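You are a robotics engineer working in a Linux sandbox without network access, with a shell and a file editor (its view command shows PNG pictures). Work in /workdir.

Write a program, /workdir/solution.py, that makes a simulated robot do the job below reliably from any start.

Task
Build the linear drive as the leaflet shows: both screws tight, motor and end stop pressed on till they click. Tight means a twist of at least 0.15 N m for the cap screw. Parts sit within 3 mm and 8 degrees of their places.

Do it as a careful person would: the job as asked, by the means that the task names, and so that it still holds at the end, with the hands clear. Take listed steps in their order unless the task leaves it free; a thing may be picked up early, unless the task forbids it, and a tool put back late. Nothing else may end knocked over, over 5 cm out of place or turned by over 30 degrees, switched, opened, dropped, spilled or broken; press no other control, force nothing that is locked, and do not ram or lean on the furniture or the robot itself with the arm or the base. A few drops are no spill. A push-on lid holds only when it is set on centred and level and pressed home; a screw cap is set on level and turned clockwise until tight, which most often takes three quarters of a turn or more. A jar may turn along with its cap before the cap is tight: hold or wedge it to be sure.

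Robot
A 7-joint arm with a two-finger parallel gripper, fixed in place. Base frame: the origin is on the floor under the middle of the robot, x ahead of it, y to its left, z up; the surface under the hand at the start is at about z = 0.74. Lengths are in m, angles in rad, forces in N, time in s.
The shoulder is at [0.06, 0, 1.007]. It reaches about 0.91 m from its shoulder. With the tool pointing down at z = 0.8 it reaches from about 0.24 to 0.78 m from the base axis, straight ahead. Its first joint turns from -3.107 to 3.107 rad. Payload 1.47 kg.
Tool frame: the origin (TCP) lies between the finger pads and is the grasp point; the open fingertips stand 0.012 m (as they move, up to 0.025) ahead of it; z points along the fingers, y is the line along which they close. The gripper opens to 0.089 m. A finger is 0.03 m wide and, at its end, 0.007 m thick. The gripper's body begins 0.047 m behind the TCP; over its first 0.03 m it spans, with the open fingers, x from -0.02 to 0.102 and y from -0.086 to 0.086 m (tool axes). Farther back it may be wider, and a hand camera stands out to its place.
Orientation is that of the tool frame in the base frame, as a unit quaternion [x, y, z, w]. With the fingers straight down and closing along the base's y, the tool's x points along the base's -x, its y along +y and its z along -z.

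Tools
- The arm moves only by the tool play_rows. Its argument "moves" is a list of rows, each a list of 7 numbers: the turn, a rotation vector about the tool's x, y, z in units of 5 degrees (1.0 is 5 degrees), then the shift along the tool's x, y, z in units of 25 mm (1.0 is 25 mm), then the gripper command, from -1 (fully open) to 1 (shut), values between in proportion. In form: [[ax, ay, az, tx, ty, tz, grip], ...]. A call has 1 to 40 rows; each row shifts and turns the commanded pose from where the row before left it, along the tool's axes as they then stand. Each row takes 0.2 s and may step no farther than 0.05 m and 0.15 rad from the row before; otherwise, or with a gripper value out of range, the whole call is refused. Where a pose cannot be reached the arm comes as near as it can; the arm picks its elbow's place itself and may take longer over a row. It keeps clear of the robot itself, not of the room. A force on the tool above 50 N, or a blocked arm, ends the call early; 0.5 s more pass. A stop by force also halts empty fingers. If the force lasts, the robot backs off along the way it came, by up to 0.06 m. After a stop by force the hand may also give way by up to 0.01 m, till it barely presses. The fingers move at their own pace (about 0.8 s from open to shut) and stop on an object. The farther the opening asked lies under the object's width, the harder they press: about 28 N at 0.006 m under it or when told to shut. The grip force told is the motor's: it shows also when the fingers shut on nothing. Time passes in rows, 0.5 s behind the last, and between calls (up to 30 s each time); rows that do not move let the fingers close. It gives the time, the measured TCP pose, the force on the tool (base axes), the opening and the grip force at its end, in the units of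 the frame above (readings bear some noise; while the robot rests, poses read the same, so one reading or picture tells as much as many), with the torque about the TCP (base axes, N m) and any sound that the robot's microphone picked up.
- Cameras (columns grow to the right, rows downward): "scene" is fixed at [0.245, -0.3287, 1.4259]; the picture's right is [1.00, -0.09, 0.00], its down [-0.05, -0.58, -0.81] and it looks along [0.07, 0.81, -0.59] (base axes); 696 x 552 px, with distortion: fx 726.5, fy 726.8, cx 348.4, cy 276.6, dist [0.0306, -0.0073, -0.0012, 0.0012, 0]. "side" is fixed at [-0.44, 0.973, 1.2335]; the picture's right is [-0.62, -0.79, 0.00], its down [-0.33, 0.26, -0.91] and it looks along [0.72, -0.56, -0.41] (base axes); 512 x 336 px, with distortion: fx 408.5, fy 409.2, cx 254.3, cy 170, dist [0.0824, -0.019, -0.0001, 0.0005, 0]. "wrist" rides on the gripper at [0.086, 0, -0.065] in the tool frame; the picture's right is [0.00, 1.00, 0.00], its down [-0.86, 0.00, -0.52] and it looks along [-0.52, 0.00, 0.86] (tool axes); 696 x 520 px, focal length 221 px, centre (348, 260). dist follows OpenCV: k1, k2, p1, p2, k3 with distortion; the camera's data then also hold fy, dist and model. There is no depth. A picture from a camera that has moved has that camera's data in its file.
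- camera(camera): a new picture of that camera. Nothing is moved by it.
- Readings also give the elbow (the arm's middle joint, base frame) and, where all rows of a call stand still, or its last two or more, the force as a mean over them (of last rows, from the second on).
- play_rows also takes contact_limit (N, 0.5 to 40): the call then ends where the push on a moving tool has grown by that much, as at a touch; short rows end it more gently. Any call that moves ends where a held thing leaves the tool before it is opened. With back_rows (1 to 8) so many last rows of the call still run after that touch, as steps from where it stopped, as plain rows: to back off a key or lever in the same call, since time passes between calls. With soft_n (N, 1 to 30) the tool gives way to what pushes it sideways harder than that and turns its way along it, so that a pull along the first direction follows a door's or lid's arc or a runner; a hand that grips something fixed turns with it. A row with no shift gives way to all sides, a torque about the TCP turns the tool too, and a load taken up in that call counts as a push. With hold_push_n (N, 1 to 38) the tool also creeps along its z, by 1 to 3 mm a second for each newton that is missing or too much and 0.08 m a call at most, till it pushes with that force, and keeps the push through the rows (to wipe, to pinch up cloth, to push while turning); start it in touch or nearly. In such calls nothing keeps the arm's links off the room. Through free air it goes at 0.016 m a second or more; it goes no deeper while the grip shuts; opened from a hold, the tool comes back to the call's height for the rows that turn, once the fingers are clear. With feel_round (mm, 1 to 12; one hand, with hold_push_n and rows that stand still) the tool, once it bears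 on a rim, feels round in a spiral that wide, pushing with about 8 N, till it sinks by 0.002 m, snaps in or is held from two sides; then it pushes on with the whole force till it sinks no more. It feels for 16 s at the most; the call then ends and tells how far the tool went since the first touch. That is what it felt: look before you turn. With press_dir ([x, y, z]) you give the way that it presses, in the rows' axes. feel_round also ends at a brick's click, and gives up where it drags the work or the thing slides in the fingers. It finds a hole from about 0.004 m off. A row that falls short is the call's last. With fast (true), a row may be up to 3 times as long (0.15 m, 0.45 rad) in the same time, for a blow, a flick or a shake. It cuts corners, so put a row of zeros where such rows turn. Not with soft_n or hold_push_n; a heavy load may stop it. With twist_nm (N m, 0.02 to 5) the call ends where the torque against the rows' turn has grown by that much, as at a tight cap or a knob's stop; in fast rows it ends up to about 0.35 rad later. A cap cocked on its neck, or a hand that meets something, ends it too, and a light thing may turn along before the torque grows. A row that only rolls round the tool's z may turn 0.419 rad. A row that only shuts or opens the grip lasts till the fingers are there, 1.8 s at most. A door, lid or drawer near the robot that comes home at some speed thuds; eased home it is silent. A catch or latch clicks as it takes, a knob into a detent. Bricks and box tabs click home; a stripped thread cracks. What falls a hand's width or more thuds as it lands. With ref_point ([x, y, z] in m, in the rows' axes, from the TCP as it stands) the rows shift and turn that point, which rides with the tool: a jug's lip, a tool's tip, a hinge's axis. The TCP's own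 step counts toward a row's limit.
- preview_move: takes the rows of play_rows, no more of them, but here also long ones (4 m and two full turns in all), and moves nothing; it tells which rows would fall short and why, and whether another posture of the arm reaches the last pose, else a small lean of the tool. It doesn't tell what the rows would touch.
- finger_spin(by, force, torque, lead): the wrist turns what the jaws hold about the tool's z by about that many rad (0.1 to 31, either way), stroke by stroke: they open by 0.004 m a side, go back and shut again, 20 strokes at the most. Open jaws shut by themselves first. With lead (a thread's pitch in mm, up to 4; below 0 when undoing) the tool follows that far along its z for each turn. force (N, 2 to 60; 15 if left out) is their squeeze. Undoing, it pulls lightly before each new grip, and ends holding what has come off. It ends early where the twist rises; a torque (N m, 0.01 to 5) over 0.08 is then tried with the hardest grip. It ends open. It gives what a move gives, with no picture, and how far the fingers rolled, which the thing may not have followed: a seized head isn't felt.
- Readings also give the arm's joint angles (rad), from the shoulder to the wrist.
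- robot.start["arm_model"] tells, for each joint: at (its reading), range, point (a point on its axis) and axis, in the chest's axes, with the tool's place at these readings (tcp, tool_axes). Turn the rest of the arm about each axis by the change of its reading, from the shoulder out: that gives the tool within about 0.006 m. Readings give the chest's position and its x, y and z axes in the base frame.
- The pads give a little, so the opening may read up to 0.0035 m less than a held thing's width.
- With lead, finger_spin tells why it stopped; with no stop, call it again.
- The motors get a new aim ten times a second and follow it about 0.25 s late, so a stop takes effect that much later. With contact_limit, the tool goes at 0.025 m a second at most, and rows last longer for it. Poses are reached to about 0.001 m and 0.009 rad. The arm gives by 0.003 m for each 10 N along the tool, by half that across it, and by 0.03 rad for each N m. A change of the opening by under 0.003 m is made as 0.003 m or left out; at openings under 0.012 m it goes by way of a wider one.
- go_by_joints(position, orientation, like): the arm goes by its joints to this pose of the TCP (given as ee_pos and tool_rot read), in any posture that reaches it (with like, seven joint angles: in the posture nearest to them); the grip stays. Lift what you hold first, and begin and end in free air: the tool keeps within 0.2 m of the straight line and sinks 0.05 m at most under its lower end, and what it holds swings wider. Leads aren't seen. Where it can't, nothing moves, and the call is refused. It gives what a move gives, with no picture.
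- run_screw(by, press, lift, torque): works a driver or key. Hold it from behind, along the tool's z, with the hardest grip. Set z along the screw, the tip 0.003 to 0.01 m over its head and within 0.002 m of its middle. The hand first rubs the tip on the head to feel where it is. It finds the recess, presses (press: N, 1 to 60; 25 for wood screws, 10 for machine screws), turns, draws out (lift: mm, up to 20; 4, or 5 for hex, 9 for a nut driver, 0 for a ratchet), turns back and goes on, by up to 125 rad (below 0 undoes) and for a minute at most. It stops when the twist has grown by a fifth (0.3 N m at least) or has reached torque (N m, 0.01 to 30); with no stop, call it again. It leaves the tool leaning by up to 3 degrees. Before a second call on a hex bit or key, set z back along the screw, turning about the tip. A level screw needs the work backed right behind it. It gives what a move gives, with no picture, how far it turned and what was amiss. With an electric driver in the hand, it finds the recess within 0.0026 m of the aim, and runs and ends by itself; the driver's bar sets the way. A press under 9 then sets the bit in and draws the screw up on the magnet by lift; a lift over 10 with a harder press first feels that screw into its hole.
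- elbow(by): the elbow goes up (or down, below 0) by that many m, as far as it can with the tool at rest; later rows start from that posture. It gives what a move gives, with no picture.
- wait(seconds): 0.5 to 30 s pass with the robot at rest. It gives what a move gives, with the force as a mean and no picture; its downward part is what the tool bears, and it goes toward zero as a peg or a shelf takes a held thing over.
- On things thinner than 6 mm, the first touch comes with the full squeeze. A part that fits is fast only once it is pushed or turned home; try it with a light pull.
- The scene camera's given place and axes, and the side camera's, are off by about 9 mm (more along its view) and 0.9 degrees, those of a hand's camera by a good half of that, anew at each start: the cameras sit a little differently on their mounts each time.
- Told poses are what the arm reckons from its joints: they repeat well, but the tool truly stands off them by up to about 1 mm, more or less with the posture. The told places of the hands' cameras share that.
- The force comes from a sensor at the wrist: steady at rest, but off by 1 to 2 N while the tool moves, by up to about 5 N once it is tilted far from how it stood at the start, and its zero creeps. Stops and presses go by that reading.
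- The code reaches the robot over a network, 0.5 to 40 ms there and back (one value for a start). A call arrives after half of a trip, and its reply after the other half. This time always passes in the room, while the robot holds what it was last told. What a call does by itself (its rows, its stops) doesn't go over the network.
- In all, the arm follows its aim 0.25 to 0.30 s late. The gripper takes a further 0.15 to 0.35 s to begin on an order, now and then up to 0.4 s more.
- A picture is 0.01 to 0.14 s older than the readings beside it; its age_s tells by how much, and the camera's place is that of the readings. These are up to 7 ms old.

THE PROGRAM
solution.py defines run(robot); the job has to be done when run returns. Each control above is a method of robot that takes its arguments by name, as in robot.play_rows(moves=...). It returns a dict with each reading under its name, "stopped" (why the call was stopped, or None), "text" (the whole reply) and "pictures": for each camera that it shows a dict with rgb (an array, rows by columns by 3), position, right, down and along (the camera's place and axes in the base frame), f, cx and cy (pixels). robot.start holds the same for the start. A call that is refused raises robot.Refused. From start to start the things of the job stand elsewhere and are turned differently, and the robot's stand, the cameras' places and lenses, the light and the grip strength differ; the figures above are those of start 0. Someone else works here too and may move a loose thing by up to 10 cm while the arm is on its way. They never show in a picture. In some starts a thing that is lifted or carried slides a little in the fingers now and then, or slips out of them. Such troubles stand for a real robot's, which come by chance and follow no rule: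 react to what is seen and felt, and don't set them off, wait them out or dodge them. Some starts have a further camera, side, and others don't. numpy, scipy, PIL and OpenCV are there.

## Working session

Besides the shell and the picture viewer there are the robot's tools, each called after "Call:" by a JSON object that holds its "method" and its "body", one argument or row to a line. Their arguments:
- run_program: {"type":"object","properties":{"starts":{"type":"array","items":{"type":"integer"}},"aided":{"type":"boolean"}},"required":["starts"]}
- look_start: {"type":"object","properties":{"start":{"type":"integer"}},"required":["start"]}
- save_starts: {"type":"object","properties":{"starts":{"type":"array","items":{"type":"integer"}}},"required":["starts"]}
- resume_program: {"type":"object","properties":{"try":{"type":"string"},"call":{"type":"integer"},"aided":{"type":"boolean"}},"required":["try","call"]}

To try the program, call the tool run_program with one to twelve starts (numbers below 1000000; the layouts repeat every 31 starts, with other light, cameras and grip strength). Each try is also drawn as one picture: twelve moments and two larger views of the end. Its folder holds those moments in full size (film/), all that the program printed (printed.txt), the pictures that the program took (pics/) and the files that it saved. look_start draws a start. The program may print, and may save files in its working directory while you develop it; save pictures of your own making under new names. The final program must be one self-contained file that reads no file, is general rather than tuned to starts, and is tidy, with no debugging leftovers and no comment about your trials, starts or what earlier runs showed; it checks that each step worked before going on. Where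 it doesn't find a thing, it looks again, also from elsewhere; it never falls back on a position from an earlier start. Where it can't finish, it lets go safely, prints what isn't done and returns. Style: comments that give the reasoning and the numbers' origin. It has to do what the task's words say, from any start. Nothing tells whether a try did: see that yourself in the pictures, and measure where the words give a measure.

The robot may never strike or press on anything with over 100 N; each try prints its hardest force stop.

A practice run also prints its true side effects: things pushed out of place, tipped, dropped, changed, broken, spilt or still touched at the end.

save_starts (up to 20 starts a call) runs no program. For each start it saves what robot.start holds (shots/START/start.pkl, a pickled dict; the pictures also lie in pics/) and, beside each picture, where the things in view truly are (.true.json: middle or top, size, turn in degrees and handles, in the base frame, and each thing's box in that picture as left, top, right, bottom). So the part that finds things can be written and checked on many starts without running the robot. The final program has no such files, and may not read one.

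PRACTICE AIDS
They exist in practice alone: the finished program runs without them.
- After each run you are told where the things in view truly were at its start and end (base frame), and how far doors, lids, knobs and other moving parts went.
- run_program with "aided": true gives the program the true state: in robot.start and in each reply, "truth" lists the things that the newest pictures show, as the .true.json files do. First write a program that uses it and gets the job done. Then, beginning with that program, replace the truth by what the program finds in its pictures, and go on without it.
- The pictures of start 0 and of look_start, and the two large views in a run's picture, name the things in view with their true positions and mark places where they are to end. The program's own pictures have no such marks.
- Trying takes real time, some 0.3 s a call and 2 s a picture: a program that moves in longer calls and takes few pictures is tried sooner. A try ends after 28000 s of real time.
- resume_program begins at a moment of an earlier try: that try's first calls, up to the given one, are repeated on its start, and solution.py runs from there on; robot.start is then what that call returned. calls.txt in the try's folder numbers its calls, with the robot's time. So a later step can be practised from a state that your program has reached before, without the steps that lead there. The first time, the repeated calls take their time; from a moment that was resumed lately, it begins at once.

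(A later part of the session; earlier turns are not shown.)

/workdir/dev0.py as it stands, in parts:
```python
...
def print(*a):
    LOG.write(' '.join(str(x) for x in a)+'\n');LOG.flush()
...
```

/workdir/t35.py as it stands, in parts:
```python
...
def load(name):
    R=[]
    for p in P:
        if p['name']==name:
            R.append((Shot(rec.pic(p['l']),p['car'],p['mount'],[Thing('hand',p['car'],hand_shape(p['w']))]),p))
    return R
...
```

Call:
{"method": "run_program", "body": {
  "starts": [300,301,302,303,304,305,306,307,308,309,310,311],
  "aided": false
}}

```text
start 300: the program ran to its end; ended at 1307 s after 818 calls; force stops 0; side effects: none; picture: runs/043_start300/film.png
truly, at the start (base frame, m): small black ball bearing middle [0.655, -0.038, 0.745], turned -150.0 degrees; white gear wheel middle [0.361, 0.28, 0.751], turned -27.0 degrees; brass pinion middle [0.657, 0.161, 0.752], turned 97.0 degrees; short threaded spindle middle [0.59, -0.11, 0.835], turned -90.0 degrees; blue housing cover middle [0.626, 0.328, 0.748], turned 60.0 degrees; large orange ball bearing middle [0.373, 0.004, 0.746], turned 66.0 degrees; red buffer ring middle [0.335, -0.084, 0.745], turned -64.0 degrees; bronze half nut middle [0.417, 0.103, 0.753], turned -27.0 degrees; bronze half nut middle [0.329, 0.097, 0.753], turned -94.0 degrees; green nut carriage middle [0.518, -0.096, 0.757], turned -90.0 degrees; cap screw middle [0.67, -0.191, 0.75], turned 128.0 degrees; cap screw middle [0.44, 0.032, 0.75], turned -19.0 degrees; yellow end stop middle [0.738, -0.252, 0.749], turned -168.0 degrees; black motor middle [0.687, 0.056, 0.778], turned -132.0 degrees; gear housing middle [0.53, 0.05, 0.77], turned -90.0 degrees
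truly, at the end (base frame, m): small black ball bearing middle [0.53, 0.07, 0.756], turned -120.0 degrees; white gear wheel middle [0.53, 0.07, 0.773], turned -41.0 degrees; brass pinion middle [0.53, 0.017, 0.774], turned 106.0 degrees; short threaded spindle middle [0.53, 0.07, 0.841], turned -45.0 degrees; blue housing cover middle [0.53, 0.05, 0.795], turned -90.0 degrees; large orange ball bearing middle [0.531, 0.07, 0.802], turned 52.0 degrees; red buffer ring middle [0.531, 0.07, 0.813], turned -4.0 degrees; bronze half nut middle [0.523, 0.07, 0.831], turned 180.0 degrees; bronze half nut middle [0.538, 0.071, 0.831], turned 0.0 degrees; green nut carriage middle [0.531, 0.07, 0.835], turned -94.0 degrees; cap screw middle [0.567, -0.008, 0.789], turned 153.0 degrees; cap screw middle [0.493, 0.107, 0.789], turned -17.0 degrees; yellow end stop middle [0.53, 0.071, 0.928], turned -94.0 degrees; black motor middle [0.53, 0.017, 0.815], turned -161.0 degrees; gear housing middle [0.53, 0.05, 0.77], turned -90.0 degrees; tee handled hex key middle [0.495, -0.203, 0.798], turned -90.0 degrees
The linear drive is built.

start 301: the program ran to its end; ended at 1453 s after 891 calls; force stops 0; side effects: none; picture: runs/043_start301/film.png
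truly, at the start (base frame, m): small black ball bearing middle [0.495, 0.134, 0.745], turned -89.0 degrees; white gear wheel middle [0.418, 0.525, 0.751], turned 111.0 degrees; brass pinion middle [0.647, 0.189, 0.752], turned 0.0 degrees; short threaded spindle middle [0.59, 0.14, 0.835], turned -90.0 degrees; blue housing cover middle [0.597, 0.624, 0.748], turned 173.0 degrees; large orange ball bearing middle [0.36, 0.376, 0.746], turned -73.0 degrees; red buffer ring middle [0.398, 0.161, 0.745], turned 127.0 degrees; bronze half nut middle [0.649, 0.38, 0.753], turned -94.0 degrees; bronze half nut middle [0.305, 0.456, 0.753], turned -112.0 degrees; green nut carriage middle [0.473, -0.098, 0.757], turned -173.0 degrees; cap screw middle [0.562, -0.02, 0.75], turned -19.0 degrees; cap screw middle [0.421, -0.002, 0.757], turned 88.0 degrees; yellow end stop middle [0.742, 0.133, 0.749], turned -6.0 degrees; black motor middle [0.731, 0.195, 0.778], turned 146.0 degrees; gear housing middle [0.53, 0.3, 0.77], turned -90.0 degrees; tee handled hex key middle [0.495, 0.045, 0.798], turned -90.0 degrees
truly, at the end (base frame, m): small black ball bearing middle [0.53, 0.321, 0.756], turned -28.0 degrees; white gear wheel middle [0.53, 0.321, 0.773], turned 102.0 degrees; brass pinion middle [0.53, 0.268, 0.774], turned 5.0 degrees; short threaded spindle middle [0.53, 0.321, 0.841], turned -75.0 degrees; blue housing cover middle [0.53, 0.301, 0.795], turned -90.0 degrees; large orange ball bearing middle [0.53, 0.321, 0.802], turned -43.0 degrees; red buffer ring middle [0.53, 0.321, 0.813], turned 172.0 degrees; bronze half nut middle [0.523, 0.321, 0.831], turned -177.0 degrees; bronze half nut middle [0.538, 0.322, 0.831], turned 2.0 degrees; green nut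 carriage middle [0.53, 0.322, 0.835], turned -86.0 degrees; cap screw middle [0.567, 0.243, 0.789], turned 0.0 degrees; cap screw middle [0.493, 0.358, 0.789], turned 44.0 degrees; yellow end stop middle [0.53, 0.322, 0.928], turned 53.0 degrees; black motor middle [0.53, 0.268, 0.815], turned -167.0 degrees; gear housing middle [0.53, 0.301, 0.77], turned -90.0 degrees; tee handled hex key middle [0.495, 0.047, 0.798], turned -90.0 degrees
The linear drive is built.

start 302: the program ran to its end; ended at 1357 s after 842 calls; force stops 0; side effects: none; picture: runs/043_start302/film.png
truly, at the start (base frame, m): small black ball bearing middle [0.499, 0.528, 0.745], turned 21.0 degrees; white gear wheel middle [0.136, 0.39, 0.751], turned 57.0 degrees; brass pinion middle [0.306, 0.645, 0.752], turned 92.0 degrees; short threaded spindle middle [0.495, 0.41, 0.835], turned -45.0 degrees; blue housing cover middle [0.166, 0.644, 0.748], turned -130.0 degrees; large orange ball bearing middle [0.092, 0.504, 0.746], turned -51.0 degrees; red buffer ring middle [0.359, 0.214, 0.745], turned -159.0 degrees; bronze half nut middle [0.02, 0.654, 0.753], turned 108.0 degrees; bronze half nut middle [0.474, 0.604, 0.753], turned -87.0 degrees; green nut carriage middle [0.198, 0.46, 0.757], turned -105.0 degrees; cap screw middle [0.659, 0.431, 0.75], turned 56.0 degrees; cap screw middle [0.607, 0.372, 0.75], turned -75.0 degrees; yellow end stop middle [0.249, 0.405, 0.749], turned 14.0 degrees; black motor middle [0.295, 0.245, 0.778], turned 32.0 degrees; tee handled hex key middle [0.495, 0.276, 0.798], turned -45.0 degrees; gear housing middle [0.339, 0.481, 0.77], turned -45.0 degrees
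truly, at the end (base frame, m): small black ball bearing middle [0.325, 0.495, 0.756], turned -8.0 degrees; white gear wheel middle [0.325, 0.495, 0.773], turned 21.0 degrees; brass pinion middle [0.362, 0.458, 0.774], turned 97.0 degrees; short threaded spindle middle [0.325, 0.496, 0.842], turned -38.0 degrees; blue housing cover middle [0.339, 0.481, 0.795], turned -45.0 degrees; large orange ball bearing middle [0.325, 0.495, 0.802], turned -83.0 degrees; red buffer ring middle [0.325, 0.495, 0.813], turned -159.0 degrees; bronze half nut middle [0.331, 0.5, 0.831], turned 41.0 degrees; bronze half nut middle [0.32, 0.49, 0.831], turned -138.0 degrees; green nut carriage middle [0.325, 0.496, 0.835], turned -45.0 degrees; cap screw middle [0.273, 0.495, 0.789], turned 32.0 degrees; cap screw middle [0.407, 0.466, 0.789], turned -100.0 degrees; yellow end stop middle [0.325, 0.497, 0.929], turned 44.0 degrees; black motor middle [0.362, 0.458, 0.815], turned 2.0 degrees; gear housing middle [0.339, 0.481, 0.77], turned -45.0 degrees; leaflet middle [0.548, 0.73, 0.873], turned -48.0 degrees
Trying again: the fingers did not close on the orange bearing.
The linear drive is built.

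start 303: the program ran to its end; ended at 1700 s after 1006 calls; force stops 0; side effects: none; picture: runs/043_start303/film.png
truly, at the start (base frame, m): small black ball bearing middle [0.569, 0.478, 0.745], turned 71.0 degrees; white gear wheel middle [0.217, 0.564, 0.751], turned 41.0 degrees; brass pinion middle [0.104, 0.467, 0.752], turned 178.0 degrees; short threaded spindle middle [0.601, 0.375, 0.835], turned -45.0 degrees; blue housing cover middle [0.349, 0.645, 0.748], turned 109.0 degrees; large orange ball bearing middle [0.247, 0.719, 0.746], turned 151.0 degrees; red buffer ring middle [0.337, 0.275, 0.745], turned -166.0 degrees; bronze half nut middle [0.421, 0.349, 0.753], turned 6.0 degrees; bronze half nut middle [0.718, 0.396, 0.753], turned 4.0 degrees; green nut carriage middle [0.463, 0.223, 0.757], turned -37.0 degrees; cap screw middle [0.536, 0.158, 0.75], turned 102.0 degrees; cap screw middle [0.298, 0.336, 0.75], turned -84.0 degrees; yellow end stop middle [0.448, 0.13, 0.749], turned 86.0 degrees; black motor middle [0.504, 0.077, 0.778], turned -127.0 degrees; tee handled hex key middle [0.601, 0.24, 0.798], turned -45.0 degrees; gear housing middle [0.445, 0.445, 0.77], turned -45.0 degrees
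truly, at the end (base frame, m): small black ball bearing middle [0.432, 0.46, 0.756], turned 100.0 degrees; white gear wheel middle [0.432, 0.46, 0.773], turned 25.0 degrees; brass pinion middle [0.469, 0.422, 0.774], turned 112.0 degrees; short threaded spindle middle [0.432, 0.46, 0.841], turned -35.0 degrees; blue housing cover middle [0.446, 0.446, 0.795], turned -45.0 degrees; large orange ball bearing middle [0.432, 0.46, 0.802], turned 91.0 degrees; red buffer ring middle [0.432, 0.46, 0.813], turned 164.0 degrees; bronze half nut middle [0.426, 0.455, 0.831], turned -136.0 degrees; bronze half nut middle [0.437, 0.465, 0.831], turned 44.0 degrees; green nut carriage middle [0.432, 0.46, 0.835], turned -46.0 degrees; cap screw middle [0.513, 0.43, 0.789], turned 122.0 degrees; cap screw middle [0.379, 0.46, 0.789], turned -60.0 degrees; yellow end stop middle [0.432, 0.459, 0.928], turned 70.0 degrees; black motor middle [0.469, 0.422, 0.815], turned -68.0 degrees; gear housing middle [0.446, 0.446, 0.77], turned -45.0 degrees; leaflet middle [0.621, 0.649, 0.873], turned -46.0 degrees
Trying again: a part has slipped out of the fingers.
Trying again: a part has slipped out of the fingers.
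Trying again: the key has slid in the fingers or misses the screw, which is not tight.
Trying again: a part has slipped out of the fingers.
Trying again: a part has slipped out of the fingers.
The linear drive is built.

start 304: the program ran to its end; ended at 1581 s after 972 calls; force stops 0; side effects: none; picture: runs/043_start304/film.png
truly, at the start (base frame, m): small black ball bearing middle [0.339, 0.636, 0.745], turned 77.0 degrees; white gear wheel middle [-0.002, 0.593, 0.751], turned 166.0 degrees; brass pinion middle [0.273, 0.378, 0.752], turned -77.0 degrees; short threaded spindle middle [0.495, 0.41, 0.835], turned -45.0 degrees; blue housing cover middle [0.16, 0.744, 0.748], turned -127.0 degrees; large orange ball bearing middle [0.478, 0.508, 0.746], turned 34.0 degrees; red buffer ring middle [0.063, 0.668, 0.745], turned -5.0 degrees; bronze half nut middle [0.178, 0.552, 0.753], turned 102.0 degrees; bronze half nut middle [0.439, 0.366, 0.753], turned 38.0 degrees; green nut carriage middle [0.091, 0.415, 0.757], turned -89.0 degrees; cap screw middle [0.566, 0.537, 0.75], turned -74.0 degrees; cap screw middle [0.312, 0.297, 0.75], turned 143.0 degrees; yellow end stop middle [0.293, 0.679, 0.749], turned -172.0 degrees; black motor middle [0.336, 0.242, 0.778], turned 159.0 degrees
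truly, at the end (base frame, m): small black ball bearing middle [0.325, 0.495, 0.756], turned 46.0 degrees; white gear wheel middle [0.325, 0.495, 0.773], turned 112.0 degrees; brass pinion middle [0.363, 0.458, 0.774], turned -61.0 degrees; short threaded spindle middle [0.326, 0.496, 0.841], turned -5.0 degrees; blue housing cover middle [0.339, 0.482, 0.795], turned -45.0 degrees; large orange ball bearing middle [0.326, 0.496, 0.802], turned 64.0 degrees; red buffer ring middle [0.326, 0.496, 0.813], turned -65.0 degrees; bronze half nut middle [0.32, 0.491, 0.831], turned -140.0 degrees; bronze half nut middle [0.331, 0.501, 0.831], turned 41.0 degrees; green nut carriage middle [0.326, 0.496, 0.835], turned -47.0 degrees; cap screw middle [0.273, 0.496, 0.789], turned -108.0 degrees; cap screw middle [0.406, 0.466, 0.789], turned 165.0 degrees; yellow end stop middle [0.326, 0.496, 0.929], turned 142.0 degrees; black motor middle [0.363, 0.458, 0.815], turned 143.0 degrees; gear housing middle [0.339, 0.481, 0.77], turned -45.0 degrees; leaflet middle [0.4, 0.798, 0.873], turned -46.0 degrees
Trying again: the half nut has been moved.
The linear drive is built.

start 305: the program ran to its end; ended at 1450 s after 927 calls; force stops 0; side effects: none; picture: runs/043_start305/film.png
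truly, at the start (base frame, m): small black ball bearing middle [0.214, 0.366, 0.745], turned -152.0 degrees; white gear wheel middle [0.224, 0.539, 0.751], turned -179.0 degrees; brass pinion middle [0.125, 0.473, 0.752], turned -146.0 degrees; short threaded spindle middle [0.566, 0.41, 0.835], turned -45.0 degrees; blue housing cover middle [0.287, 0.694, 0.748], turned 106.0 degrees; large orange ball bearing middle [0.275, 0.413, 0.746], turned 71.0 degrees; red buffer ring middle [0.367, 0.263, 0.745], turned -55.0 degrees; bronze half nut middle [0.274, 0.291, 0.753], turned 32.0 degrees; bronze half nut middle [0.049, 0.516, 0.753], turned -133.0 degrees; green nut carriage middle [0.362, 0.375, 0.757], turned 28.0 degrees; cap screw middle [0.432, 0.223, 0.75], turned 63.0 degrees; cap screw middle [0.431, 0.134, 0.75], turned 87.0 degrees; yellow end stop middle [0.398, 0.641, 0.749], turned 106.0 degrees; black motor middle [0.495, 0.58, 0.778], turned -93.0 degrees
truly, at the end (base frame, m): small black ball bearing middle [0.396, 0.495, 0.756], turned 179.0 degrees; white gear wheel middle [0.397, 0.495, 0.773], turned -180.0 degrees; brass pinion middle [0.434, 0.458, 0.774], turned -149.0 degrees; short threaded spindle middle [0.397, 0.496, 0.842], turned 1.0 degrees; blue housing cover middle [0.411, 0.481, 0.795], turned -45.0 degrees; large orange ball bearing middle [0.397, 0.496, 0.802], turned 85.0 degrees; red buffer ring middle [0.397, 0.496, 0.813], turned -70.0 degrees; bronze half nut middle [0.391, 0.49, 0.831], turned -136.0 degrees; bronze half nut middle [0.402, 0.501, 0.831], turned 43.0 degrees; green nut carriage middle [0.397, 0.496, 0.835], turned -46.0 degrees; cap screw middle [0.477, 0.467, 0.789], turned 100.0 degrees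; cap screw middle [0.344, 0.495, 0.789], turned -49.0 degrees; yellow end stop middle [0.398, 0.498, 0.929], turned 76.0 degrees; black motor middle [0.434, 0.458, 0.815], turned -62.0 degrees; gear housing middle [0.41, 0.481, 0.77], turned -45.0 degrees; leaflet middle [0.532, 0.773, 0.873], turned -50.0 degrees
Trying again: the fingers did not close on the screw.
The linear drive is built.

start 306: the program ran to its end; ended at 1229 s after 783 calls; force stops 0; side effects: none; picture: runs/043_start306/film.png
truly, at the start (base frame, m): small black ball bearing middle [0.291, 0.388, 0.745], turned -159.0 degrees; white gear wheel middle [0.136, 0.658, 0.751], turned -111.0 degrees; brass pinion middle [0.107, 0.481, 0.752], turned -83.0 degrees; short threaded spindle middle [0.566, 0.41, 0.835], turned -45.0 degrees; blue housing cover middle [0.291, 0.685, 0.748], turned -50.0 degrees; large orange ball bearing middle [0.238, 0.543, 0.746], turned 50.0 degrees; red buffer ring middle [0.046, 0.553, 0.745], turned 22.0 degrees; bronze half nut middle [0.201, 0.422, 0.753], turned 174.0 degrees; bronze half nut middle [0.203, 0.356, 0.753], turned -37.0 degrees; green nut carriage middle [0.373, 0.298, 0.757], turned -54.0 degrees; cap screw middle [0.674, 0.521, 0.75], turned -76.0 degrees; cap screw middle [0.506, 0.357, 0.75], turned -87.0 degrees; yellow end stop middle [0.529, 0.505, 0.749], turned -38.0 degrees; black motor middle [0.46, 0.223, 0.778], turned 109.0 degrees
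truly, at the end (base frame, m): small black ball bearing middle [0.396, 0.495, 0.756], turned -128.0 degrees; white gear wheel middle [0.396, 0.495, 0.773], turned -113.0 degrees; brass pinion middle [0.434, 0.458, 0.774], turned -149.0 degrees; short threaded spindle middle [0.396, 0.495, 0.841], turned -53.0 degrees; blue housing cover middle [0.41, 0.481, 0.795], turned -45.0 degrees; large orange ball bearing middle [0.396, 0.495, 0.802], turned 37.0 degrees; red buffer ring middle [0.396, 0.495, 0.813], turned 7.0 degrees; bronze half nut middle [0.401, 0.501, 0.831], turned 47.0 degrees; bronze half nut middle [0.391, 0.49, 0.831], turned -132.0 degrees; green nut carriage middle [0.396, 0.496, 0.835], turned -44.0 degrees; cap screw middle [0.344, 0.495, 0.789], turned -79.0 degrees; cap screw middle [0.477, 0.467, 0.789], turned -81.0 degrees; yellow end stop middle [0.397, 0.496, 0.928], turned -8.0 degrees; black motor middle [0.434, 0.458, 0.815], turned 110.0 degrees; gear housing middle [0.41, 0.481, 0.77], turned -45.0 degrees; tee handled hex key middle [0.566, 0.277, 0.798], turned -45.0 degrees
The linear drive is built.

start 307: the program ran to its end; ended at 1539 s after 935 calls; force stops 0; side effects: none; picture: runs/043_start307/film.png
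truly, at the start (base frame, m): small black ball bearing middle [0.273, 0.365, 0.745], turned 123.0 degrees; white gear wheel middle [0.277, 0.692, 0.751], turned 158.0 degrees; brass pinion middle [0.136, 0.747, 0.752], turned -91.0 degrees; short threaded spindle middle [0.495, 0.41, 0.835], turned -45.0 degrees; blue housing cover middle [0.017, 0.715, 0.748], turned 130.0 degrees; large orange ball bearing middle [0.417, 0.579, 0.746], turned -26.0 degrees; red buffer ring middle [0.163, 0.533, 0.745], turned 133.0 degrees; bronze half nut middle [0.115, 0.388, 0.753], turned 117.0 degrees; bronze half nut middle [0.065, 0.446, 0.753], turned -146.0 degrees; green nut carriage middle [0.334, 0.229, 0.757], turned -68.0 degrees; cap screw middle [0.483, 0.532, 0.75], turned 178.0 degrees; cap screw middle [0.464, 0.484, 0.75], turned -153.0 degrees; yellow end stop middle [0.135, 0.621, 0.749], turned -90.0 degrees; black motor middle [0.191, 0.417, 0.778], turned 86.0 degrees; gear housing middle [0.339, 0.481, 0.77], turned -45.0 degrees
truly, at the end (base frame, m): small black ball bearing middle [0.326, 0.495, 0.756], turned 154.0 degrees; white gear wheel middle [0.326, 0.495, 0.773], turned 123.0 degrees; brass pinion middle [0.363, 0.458, 0.774], turned -37.0 degrees; short threaded spindle middle [0.325, 0.496, 0.842], turned 1.0 degrees; blue housing cover middle [0.339, 0.481, 0.795], turned -45.0 degrees; large orange ball bearing middle [0.326, 0.496, 0.802], turned -55.0 degrees; red buffer ring middle [0.326, 0.496, 0.813], turned 128.0 degrees; bronze half nut middle [0.32, 0.491, 0.831], turned -138.0 degrees; bronze half nut middle [0.331, 0.501, 0.831], turned 42.0 degrees; green nut carriage middle [0.326, 0.496, 0.835], turned -45.0 degrees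; cap screw middle [0.273, 0.496, 0.789], turned 159.0 degrees; cap screw middle [0.406, 0.466, 0.789], turned -179.0 degrees; yellow end stop middle [0.325, 0.498, 0.929], turned -136.0 degrees; black motor middle [0.363, 0.458, 0.815], turned 56.0 degrees; gear housing middle [0.339, 0.481, 0.77], turned -45.0 degrees; tee handled hex key middle [0.494, 0.275, 0.798], turned -45.0 degrees
Trying again: the ring has been moved.
The linear drive is built.

start 308: the program ran to its end; ended at 3072 s after 1666 calls; force stops 0; side effects: none; picture: runs/043_start308/film.png
truly, at the start (base frame, m): small black ball bearing middle [0.685, 0.238, 0.745], turned -39.0 degrees; white gear wheel middle [0.448, 0.354, 0.751], turned -41.0 degrees; brass pinion middle [0.352, 0.083, 0.752], turned -31.0 degrees; short threaded spindle middle [0.59, -0.01, 0.835], turned -90.0 degrees; blue housing cover middle [0.642, 0.484, 0.748], turned 82.0 degrees; large orange ball bearing middle [0.412, 0.482, 0.746], turned -143.0 degrees; red buffer ring middle [0.593, 0.313, 0.745], turned 35.0 degrees; bronze half nut middle [0.542, 0.007, 0.753], turned 43.0 degrees; bronze half nut middle [0.755, 0.036, 0.753], turned 12.0 degrees; green nut carriage middle [0.659, 0.048, 0.757], turned 65.0 degrees; cap screw middle [0.742, -0.138, 0.75], turned 135.0 degrees; cap screw middle [0.379, -0.165, 0.75], turned -123.0 degrees; yellow end stop middle [0.714, 0.118, 0.749], turned 109.0 degrees; black motor middle [0.455, 0.042, 0.778], turned -81.0 degrees; tee handled hex key middle [0.495, -0.105, 0.798], turned -90.0 degrees; gear housing middle [0.53, 0.15, 0.77], turned -90.0 degrees
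truly, at the end (base frame, m): small black ball bearing middle [0.53, 0.17, 0.756], turned -84.0 degrees; white gear wheel middle [0.53, 0.17, 0.773], turned -44.0 degrees; brass pinion middle [0.53, 0.117, 0.774], turned -42.0 degrees; short threaded spindle middle [0.53, 0.17, 0.841], turned -40.0 degrees; blue housing cover middle [0.53, 0.15, 0.795], turned -90.0 degrees; large orange ball bearing middle [0.53, 0.17, 0.802], turned -143.0 degrees; red buffer ring middle [0.53, 0.17, 0.813], turned 50.0 degrees; bronze half nut middle [0.523, 0.171, 0.831], turned 179.0 degrees; bronze half nut middle [0.538, 0.17, 0.831], turned -1.0 degrees; green nut carriage middle [0.53, 0.17, 0.835], turned 92.0 degrees; cap screw middle [0.567, 0.092, 0.789], turned 172.0 degrees; cap screw middle [0.493, 0.207, 0.789], turned 86.0 degrees; yellow end stop middle [0.53, 0.17, 0.928], turned 79.0 degrees; black motor middle [0.53, 0.117, 0.815], turned -81.0 degrees; gear housing middle [0.53, 0.15, 0.77], turned -90.0 degrees; tee handled hex key middle [0.494, -0.106, 0.798], turned -81.0 degrees
Trying again: the gear has been moved.
Trying again: a part has slipped out of the fingers.
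Trying again: a part has slipped out of the fingers.
Trying again: a part has slipped out of the fingers.
Trying again: a part has slipped out of the fingers.
Trying again: a part has slipped out of the fingers.
Trying again: there is no free way for the hand.
Trying again: there is no free way for the hand.
Trying again: there is no free way for the hand.
Trying again: the fingers met something on their way to the half nut.
Trying again: the fingers did not close on the half nut.
Trying again: the fingers met something on their way to the half nut.
Trying again: the fingers did not close on the half nut.
Trying again: the fingers did not close on the half nut.
Trying again: the fingers met something on their way to the half nut.
Trying again: the fingers did not close on the half nut.
The linear drive is built.

start 309: the program ran to its end; ended at 1441 s after 906 calls; force stops 0; side effects: none; picture: runs/043_start309/film.png
truly, at the start (base frame, m): small black ball bearing middle [0.239, 0.315, 0.745], turned -42.0 degrees; white gear wheel middle [0.026, 0.664, 0.751], turned 48.0 degrees; brass pinion middle [0.134, 0.465, 0.752], turned -36.0 degrees; short threaded spindle middle [0.495, 0.41, 0.835], turned -45.0 degrees; blue housing cover middle [0.227, 0.675, 0.748], turned 126.0 degrees; large orange ball bearing middle [0.074, 0.531, 0.746], turned 115.0 degrees; red buffer ring middle [0.091, 0.408, 0.745], turned 63.0 degrees; bronze half nut middle [0.255, 0.384, 0.753], turned -84.0 degrees; bronze half nut middle [0.448, 0.52, 0.753], turned -80.0 degrees; green nut carriage middle [0.418, 0.174, 0.757], turned 73.0 degrees; cap screw middle [0.323, 0.352, 0.75], turned 116.0 degrees; cap screw middle [0.389, 0.397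, 0.755], turned -63.0 degrees; yellow end stop middle [0.415, 0.333, 0.749], turned 135.0 degrees; black motor middle [0.668, 0.496, 0.778], turned -51.0 degrees; gear housing middle [0.339, 0.481, 0.77], turned -45.0 degrees; tee handled hex key middle [0.495, 0.276, 0.798], turned -45.0 degrees
truly, at the end (base frame, m): small black ball bearing middle [0.325, 0.496, 0.756], turned -73.0 degrees; white gear wheel middle [0.326, 0.496, 0.773], turned -7.0 degrees; brass pinion middle [0.363, 0.458, 0.774], turned -84.0 degrees; short threaded spindle middle [0.325, 0.496, 0.842], turned -7.0 degrees; blue housing cover middle [0.339, 0.482, 0.795], turned -45.0 degrees; large orange ball bearing middle [0.325, 0.496, 0.802], turned 114.0 degrees; red buffer ring middle [0.325, 0.496, 0.813], turned 62.0 degrees; bronze half nut middle [0.331, 0.502, 0.831], turned 43.0 degrees; bronze half nut middle [0.32, 0.491, 0.831], turned -135.0 degrees; green nut carriage middle [0.326, 0.496, 0.835], turned 135.0 degrees; cap screw middle [0.407, 0.467, 0.789], turned 122.0 degrees; cap screw middle [0.273, 0.496, 0.789], turned -58.0 degrees; yellow end stop middle [0.325, 0.496, 0.929], turned 135.0 degrees; black motor middle [0.363, 0.458, 0.815], turned 9.0 degrees; gear housing middle [0.339, 0.481, 0.77], turned -45.0 degrees; tee handled hex key middle [0.496, 0.276, 0.798], turned -45.0 degrees
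The linear drive is built.

start 310: the program ran to its end; ended at 2625 s after 1570 calls; force stops 0; side effects: none; picture: runs/043_start310/film.png
truly, at the start (base frame, m): small black ball bearing middle [0.001, 0.637, 0.745], turned -68.0 degrees; white gear wheel middle [0.156, 0.513, 0.751], turned -1.0 degrees; brass pinion middle [0.182, 0.39, 0.752], turned -76.0 degrees; short threaded spindle middle [0.495, 0.41, 0.835], turned -45.0 degrees; blue housing cover middle [0.13, 0.697, 0.748], turned -103.0 degrees; large orange ball bearing middle [0.077, 0.569, 0.746], turned -134.0 degrees; red buffer ring middle [0.274, 0.251, 0.745], turned 35.0 degrees; bronze half nut middle [0.097, 0.397, 0.753], turned 125.0 degrees; bronze half nut middle [0.269, 0.409, 0.753], turned -129.0 degrees; green nut carriage middle [0.576, 0.434, 0.757], turned -151.0 degrees; cap screw middle [0.384, 0.613, 0.75], turned 138.0 degrees; cap screw middle [0.509, 0.488, 0.75], turned -147.0 degrees; yellow end stop middle [0.641, 0.4, 0.749], turned -142.0 degrees; black motor middle [0.448, 0.499, 0.778], turned 179.0 degrees; gear housing middle [0.339, 0.481, 0.77], turned -45.0 degrees; tee handled hex key middle [0.495, 0.276, 0.798], turned -45.0 degrees
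truly, at the end (base frame, m): small black ball bearing middle [0.325, 0.495, 0.756], turned -70.0 degrees; white gear wheel middle [0.325, 0.495, 0.773], turned -29.0 degrees; brass pinion middle [0.363, 0.458, 0.774], turned -65.0 degrees; short threaded spindle middle [0.325, 0.496, 0.841], turned -25.0 degrees; blue housing cover middle [0.339, 0.481, 0.795], turned -45.0 degrees; large orange ball bearing middle [0.325, 0.496, 0.802], turned -162.0 degrees; red buffer ring middle [0.325, 0.496, 0.813], turned 95.0 degrees; bronze half nut middle [0.331, 0.501, 0.831], turned 44.0 degrees; bronze half nut middle [0.32, 0.49, 0.831], turned -135.0 degrees; green nut carriage middle [0.326, 0.496, 0.835], turned 141.0 degrees; cap screw middle [0.407, 0.466, 0.789], turned 159.0 degrees; cap screw middle [0.273, 0.495, 0.789], turned 34.0 degrees; yellow end stop middle [0.325, 0.496, 0.928], turned -82.0 degrees; black motor middle [0.363, 0.458, 0.815], turned -166.0 degrees; gear housing middle [0.34, 0.481, 0.77], turned -45.0 degrees; tee handled hex key middle [0.497, 0.275, 0.798], turned -45.0 degrees
Trying again: a part has slipped out of the fingers.
Trying again: a part has slipped out of the fingers.
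Trying again: the fingers did not close on the screw.
Trying again: the fingers did not close on the screw.
Trying again: the fingers did not close on the screw.
Trying again: the fingers did not close on the screw.
Trying again: the fingers did not close on the screw.
Trying again: the fingers met something on their way to the screw.
Trying again: the fingers did not close on the screw.
Trying again: the fingers did not close on the screw.
Trying again: the fingers met something on their way to the screw.
Trying again: a part has slipped out of the fingers.
Trying again: the key has slid in the fingers or misses the screw, which is not tight.
Trying again: the key has slid in the fingers or misses the screw, which is not tight.
The linear drive is built.

start 311: the program ran to its end; ended at 1410 s after 856 calls; force stops 0; side effects: none; picture: runs/043_start311/film.png
truly, at the start (base frame, m): small black ball bearing middle [0.301, 0.362, 0.745], turned 133.0 degrees; white gear wheel middle [0.202, 0.411, 0.751], turned -31.0 degrees; brass pinion middle [0.301, 0.572, 0.752], turned 8.0 degrees; short threaded spindle middle [0.566, 0.41, 0.835], turned -45.0 degrees; blue housing cover middle [0.191, 0.639, 0.748], turned -21.0 degrees; large orange ball bearing middle [0.067, 0.517, 0.746], turned 3.0 degrees; red buffer ring middle [0.547, 0.527, 0.745], turned -109.0 degrees; bronze half nut middle [0.233, 0.501, 0.753], turned -139.0 degrees; bronze half nut middle [0.691, 0.351, 0.753], turned -177.0 degrees; green nut carriage middle [0.406, 0.28, 0.757], turned -77.0 degrees; cap screw middle [0.385, 0.339, 0.75], turned -90.0 degrees; cap screw middle [0.284, 0.288, 0.75], turned -61.0 degrees; yellow end stop middle [0.643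, 0.203, 0.749], turned 143.0 degrees; black motor middle [0.601, 0.478, 0.778], turned -135.0 degrees; gear housing middle [0.41, 0.481, 0.77], turned -45.0 degrees
truly, at the end (base frame, m): small black ball bearing middle [0.396, 0.495, 0.756], turned 117.0 degrees; white gear wheel middle [0.396, 0.495, 0.773], turned -54.0 degrees; brass pinion middle [0.434, 0.458, 0.774], turned -13.0 degrees; short threaded spindle middle [0.396, 0.496, 0.841], turned -51.0 degrees; blue housing cover middle [0.41, 0.481, 0.795], turned -45.0 degrees; large orange ball bearing middle [0.396, 0.496, 0.802], turned 3.0 degrees; red buffer ring middle [0.397, 0.496, 0.813], turned -124.0 degrees; bronze half nut middle [0.402, 0.501, 0.831], turned 47.0 degrees; bronze half nut middle [0.392, 0.49, 0.831], turned -132.0 degrees; green nut carriage middle [0.397, 0.496, 0.835], turned -47.0 degrees; cap screw middle [0.477, 0.466, 0.789], turned -86.0 degrees; cap screw middle [0.344, 0.495, 0.789], turned -42.0 degrees; yellow end stop middle [0.397, 0.496, 0.928], turned -158.0 degrees; black motor middle [0.434, 0.458, 0.815], turned -105.0 degrees; gear housing middle [0.41, 0.481, 0.77], turned -45.0 degrees; leaflet middle [0.528, 0.757, 0.873], turned -43.0 degrees
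Trying again: there is no free way for the hand.
The linear drive is built.
```

```bash
cd /workdir
ls runs/043_start305 runs/043_start305/film; tail -75 runs/043_start305/calls.txt | cut -c1-170; cat t45.py | head -40
```

```text
runs/043_start305:
calls.txt
film
film.png
pics
printed.txt
solution.py

runs/043_start305/film:
00_0s.png
01_48s.png
02_109s.png
03_162s.png
04_230s.png
05_321s.png
06_502s.png
07_706s.png
08_926s.png
09_1088s.png
10_1272s.png
11_1450s.png
852 1355.2 s play_rows
853 1355.2 s camera
854 1356.3 s play_rows
855 1359.1 s play_rows
856 1360.7 s play_rows
857 1360.7 s camera
858 1362.1 s play_rows
859 1364.3 s play_rows
860 1365.8 s go_by_joints
861 1366.6 s play_rows
862 1368.3 s play_rows
863 1369.7 s play_rows
864 1369.7 s camera
865 1370.9 s play_rows
866 1371.8 s play_rows
867 1372.8 s play_rows
868 1373.8 s play_rows
869 1374.9 s play_rows
870 1375.9 s play_rows
871 1376.8 s play_rows
872 1377.8 s play_rows
873 1378.8 s play_rows
874 1380.5 s play_rows
875 1384.1 s play_rows
876 1386.6 s play_rows
877 1388.0 s play_rows
878 1388.0 s camera
879 1391.0 s play_rows
880 1391.0 s camera
881 1392.3 s go_by_joints
882 1393.0 s play_rows
883 1393.0 s camera
884 1395.1 s go_by_joints
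885 1397.1 s go_by_joints
886 1399.0 s go_by_joints
887 1399.7 s play_rows
888 1399.8 s camera
889 1401.7 s play_rows
890 1403.5 s go_by_joints
891 1405.2 s go_by_joints
892 1405.9 s play_rows
893 1407.9 s play_rows
894 1409.2 s play_rows
895 1410.2 s play_rows
896 1411.6 s play_rows
897 1414.5 s play_rows
898 1416.0 s go_by_joints
899 1416.8 s play_rows
900 1416.8 s camera
901 1418.6 s go_by_joints
902 1420.3 s go_by_joints
903 1422.0 s go_by_joints
904 1422.8 s play_rows
905 1422.8 s camera
906 1424.5 s play_rows
907 1426.6 s go_by_joints
908 1428.5 s go_by_joints
909 1429.3 s play_rows
910 1430.2 s play_rows
911 1431.2 s play_rows
912 1432.2 s play_rows
913 1433.1 s play_rows
914 1435.1 s play_rows
915 1436.7 s play_rows
916 1437.6 s play_rows
917 1439.0 s play_rows
918 1441.9 s play_rows
919 1443.5 s go_by_joints
920 1444.2 s play_rows
921 1444.2 s camera
922 1446.2 s go_by_joints
923 1447.9 s go_by_joints
924 1449.6 s go_by_joints
925 1450.3 s play_rows
926 1450.3 s camera
from vz import *
import sys
d,a,b,name=sys.argv[1],int(sys.argv[2]),int(sys.argv[3]),sys.argv[4]
for l in rec.load(d):
    if a<=l['n']<=b:
        o=l['out']
        if l['name']=='camera': print('   cam',[(t['name'][:12],t['centre'],t['yaw'],t['tilt']) for t in o['truth'] if any(k in t['name'] for k in name.split(','))]);continue
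        if len(sys.argv)>5 and not o['stopped']: continue
        print('  ',l['n'],{k:v for k,v in l['kw'].items() if k not in('moves','like','position','orientation')},len(l['kw'].get('moves',[])),o['ee_pos'],'yaw %.0f'%(yaw_of(pose(turn=Rotation.from_quat(o['tool_rot']).as_rotvec()))/DEG),o['ft_force'],o.get('heard') or '',(o['stopped'] or '')[:18])
```

View /workdir/runs/043_start305/film.png

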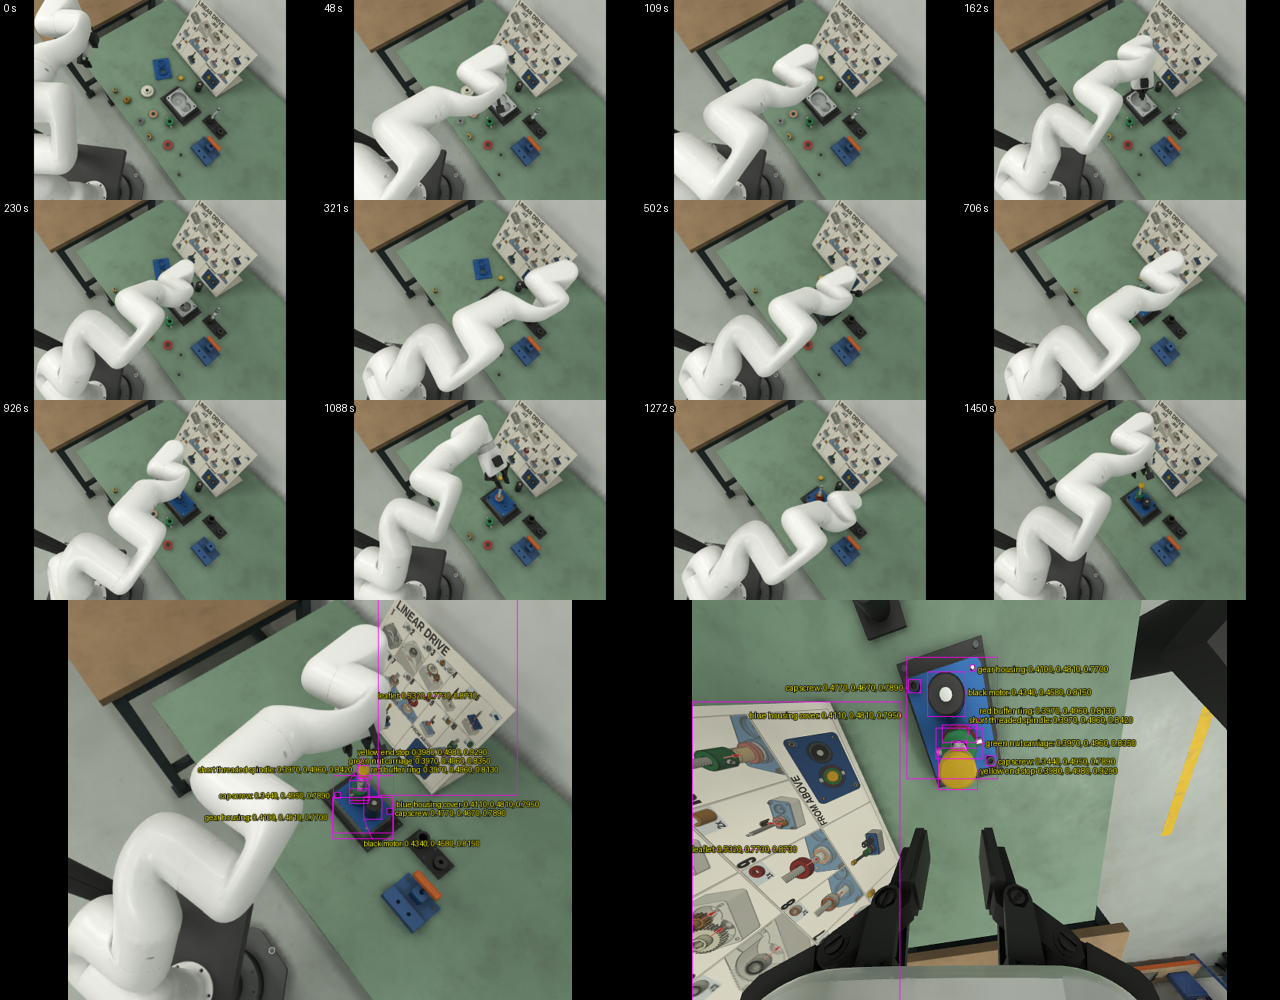

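```bash
cd /workdir && cat > t80.py <<'E'
from vz import *
import sys,glob,os
for d in sys.argv[1:]:
    print(d); last=None
    for l in rec.load(d):
        o=l['out']
        if l['name']=='camera':
            T={t['name']:t for t in o['truth']}
            s=T.get('short threaded spindle')
            if s:
                cur=(tuple(s['centre']),s['tilt'])
                if cur!=last:
                    print('  ',l['n'],s['centre'],s['yaw'],s['tilt'],'|',[(k.split()[-2][:3]+k.split()[-1][:4],T[k]['centre'],T[k]['tilt']) for k in ('yellow end stop','white gear wheel','small black ball bearing','large orange ball bearing') if k in T and abs(T[k]['centre'][0]-s['centre'][0])<.01 and abs(T[k]['centre'][1]-s['centre'][1])<.01])
                last=cur
E
python t80.py 042_start254 042_start291 | cut -c1-260; ls runs | tr '\n' ' '
```

```text
042_start254
   6 [0.59, -0.16, 0.835] -90.0 0 | []
   227 [0.531, 0.022, 0.916] -86.0 0 | [('geawhee', [0.531, 0.02, 0.773], 0), ('balbear', [0.53, 0.02, 0.756], 0)]
   239 [0.531, 0.02, 0.842] -86.0 1 | [('geawhee', [0.53, 0.021, 0.773], 0), ('balbear', [0.53, 0.02, 0.756], 0)]
   757 [0.531, 0.021, 0.842] -88.0 0 | [('geawhee', [0.53, 0.021, 0.773], 0), ('balbear', [0.53, 0.021, 0.756], 0), ('balbear', [0.53, 0.021, 0.802], 0)]
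   794 [0.531, 0.02, 0.842] -87.0 1 | [('geawhee', [0.53, 0.02, 0.773], 0), ('balbear', [0.53, 0.02, 0.756], 0), ('balbear', [0.53, 0.02, 0.802], 0)]
   849 [0.529, 0.021, 0.842] -86.0 1 | [('endstop', [0.528, 0.022, 0.929], 1), ('geawhee', [0.53, 0.02, 0.773], 0), ('balbear', [0.53, 0.02, 0.756], 0), ('balbear', [0.53, 0.02, 0.802], 0)]
   871 [0.53, 0.021, 0.842] -87.0 1 | [('endstop', [0.528, 0.021, 0.929], 1), ('geawhee', [0.53, 0.02, 0.773], 0), ('balbear', [0.53, 0.02, 0.756], 0), ('balbear', [0.53, 0.02, 0.802], 0)]
042_start291
   8 [0.46, 0.445, 0.835] -45.0 0 | []
   215 [0.291, 0.53, 0.915] 4.0 0 | [('geawhee', [0.29, 0.531, 0.773], 0), ('balbear', [0.29, 0.531, 0.756], 0)]
   223 [0.289, 0.531, 0.842] 3.0 1 | [('geawhee', [0.29, 0.53, 0.773], 0), ('balbear', [0.29, 0.53, 0.756], 0)]
   287 [0.289, 0.53, 0.842] 3.0 1 | [('geawhee', [0.29, 0.53, 0.773], 0), ('balbear', [0.29, 0.53, 0.756], 0)]
   355 [0.289, 0.531, 0.842] 4.0 1 | [('geawhee', [0.29, 0.531, 0.773], 0), ('balbear', [0.29, 0.531, 0.756], 0)]
   385 [0.288, 0.531, 0.842] 3.0 1 | [('geawhee', [0.29, 0.531, 0.773], 0), ('balbear', [0.29, 0.531, 0.756], 0)]
   634 [0.289, 0.531, 0.842] 1.0 1 | [('geawhee', [0.29, 0.531, 0.773], 0), ('balbear', [0.29, 0.531, 0.756], 0)]
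   819 [0.29, 0.531, 0.842] 2.0 0 | [('geawhee', [0.29, 0.531, 0.773], 0), ('balbear', [0.29, 0.531, 0.756], 0), ('balbear', [0.29, 0.531, 0.802], 0)]
   821 [0.289, 0.531, 0.842] 2.0 1 | [('geawhee', [0.29, 0.531, 0.773], 0), ('balbear', [0.29, 0.531, 0.756], 0), ('balbear', [0.29, 0.531, 0.802], 0)]
   851 [0.29, 0.531, 0.842] 2.0 0 | [('geawhee', [0.29, 0.531, 0.773], 0), ('balbear', [0.29, 0.531, 0.756], 0), ('balbear', [0.29, 0.531, 0.802], 0)]
   925 [0.29, 0.531, 0.842] 2.0 1 | [('endstop', [0.291, 0.533, 0.929], 1), ('geawhee', [0.29, 0.531, 0.773], 0), ('balbear', [0.29, 0.531, 0.756], 0), ('balbear', [0.29, 0.531, 0.802], 0)]
   950 [0.291, 0.531, 0.842] 2.0 1 | [('endstop', [0.291, 0.532, 0.929], 1), ('geawhee', [0.29, 0.531, 0.773], 0), ('balbear', [0.29, 0.531, 0.756], 0), ('balbear', [0.29, 0.531, 0.802], 0)]
003_start0 004_start0 005_start0 006_start0 006_start3 006_start6 007_start0 008_start0 009_start0 010_start0 011_start0 012_start0 013_start0 014_start0 015_start0 016_start0 017_start0 018_start0 019_start0 020_start0 021_start0 021_start11 021_start22 021_start30 021_start6 021_start7 022_start0 022_start1 022_start2 022_start4 023_start10 023_start12 023_start15 023_start16 023_start17 023_start18 023_start19 023_start3 023_start5 023_start9 024_start31 024_start33 024_start40 024_start48 024_start52 024_start57 025_start0 025_start3 026_start11 026_start13 026_start22 026_start29 026_start3 026_start6 026_start7 026_start8 027_start6 028_start65 028_start68 028_start69 028_start70 028_start73 028_start75 028_start84 028_start91 029_start101 029_start93 029_start96 029_start99 030_start101 030_start93 030_start96 030_start99 031_start96 032_start96 033_start96 034_start93 035_start105 035_start107 035_start110 035_start112 035_start113 035_start115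 035_start117 035_start122 035_start123 035_start131 036_start105 036_start107 036_start113 036_start115 036_start117 036_start122 036_start123 036_start124 036_start125 036_start126 036_start127 036_start128 037_start0 038_start160 038_start161 038_start162 038_start163 038_start164 038_start165 038_start166 038_start168 038_start170 038_start171 038_start172 038_start173 039_start191 039_start193 039_start197 039_start205 039_start207 039_start208 039_start209 039_start211 039_start212 039_start213 039_start214 039_start216 040_start205 040_start211 040_start217 040_start218 040_start219 040_start220 040_start221 040_start229 040_start231 040_start237 040_start241 040_start246 041_start248 041_start249 041_start257 041_start260 042_start254 042_start291 043_start300 043_start301 043_start302 043_start303 043_start304 043_start305 043_start306 043_start307 043_start308 043_start309 043_start310 043_start311 
```

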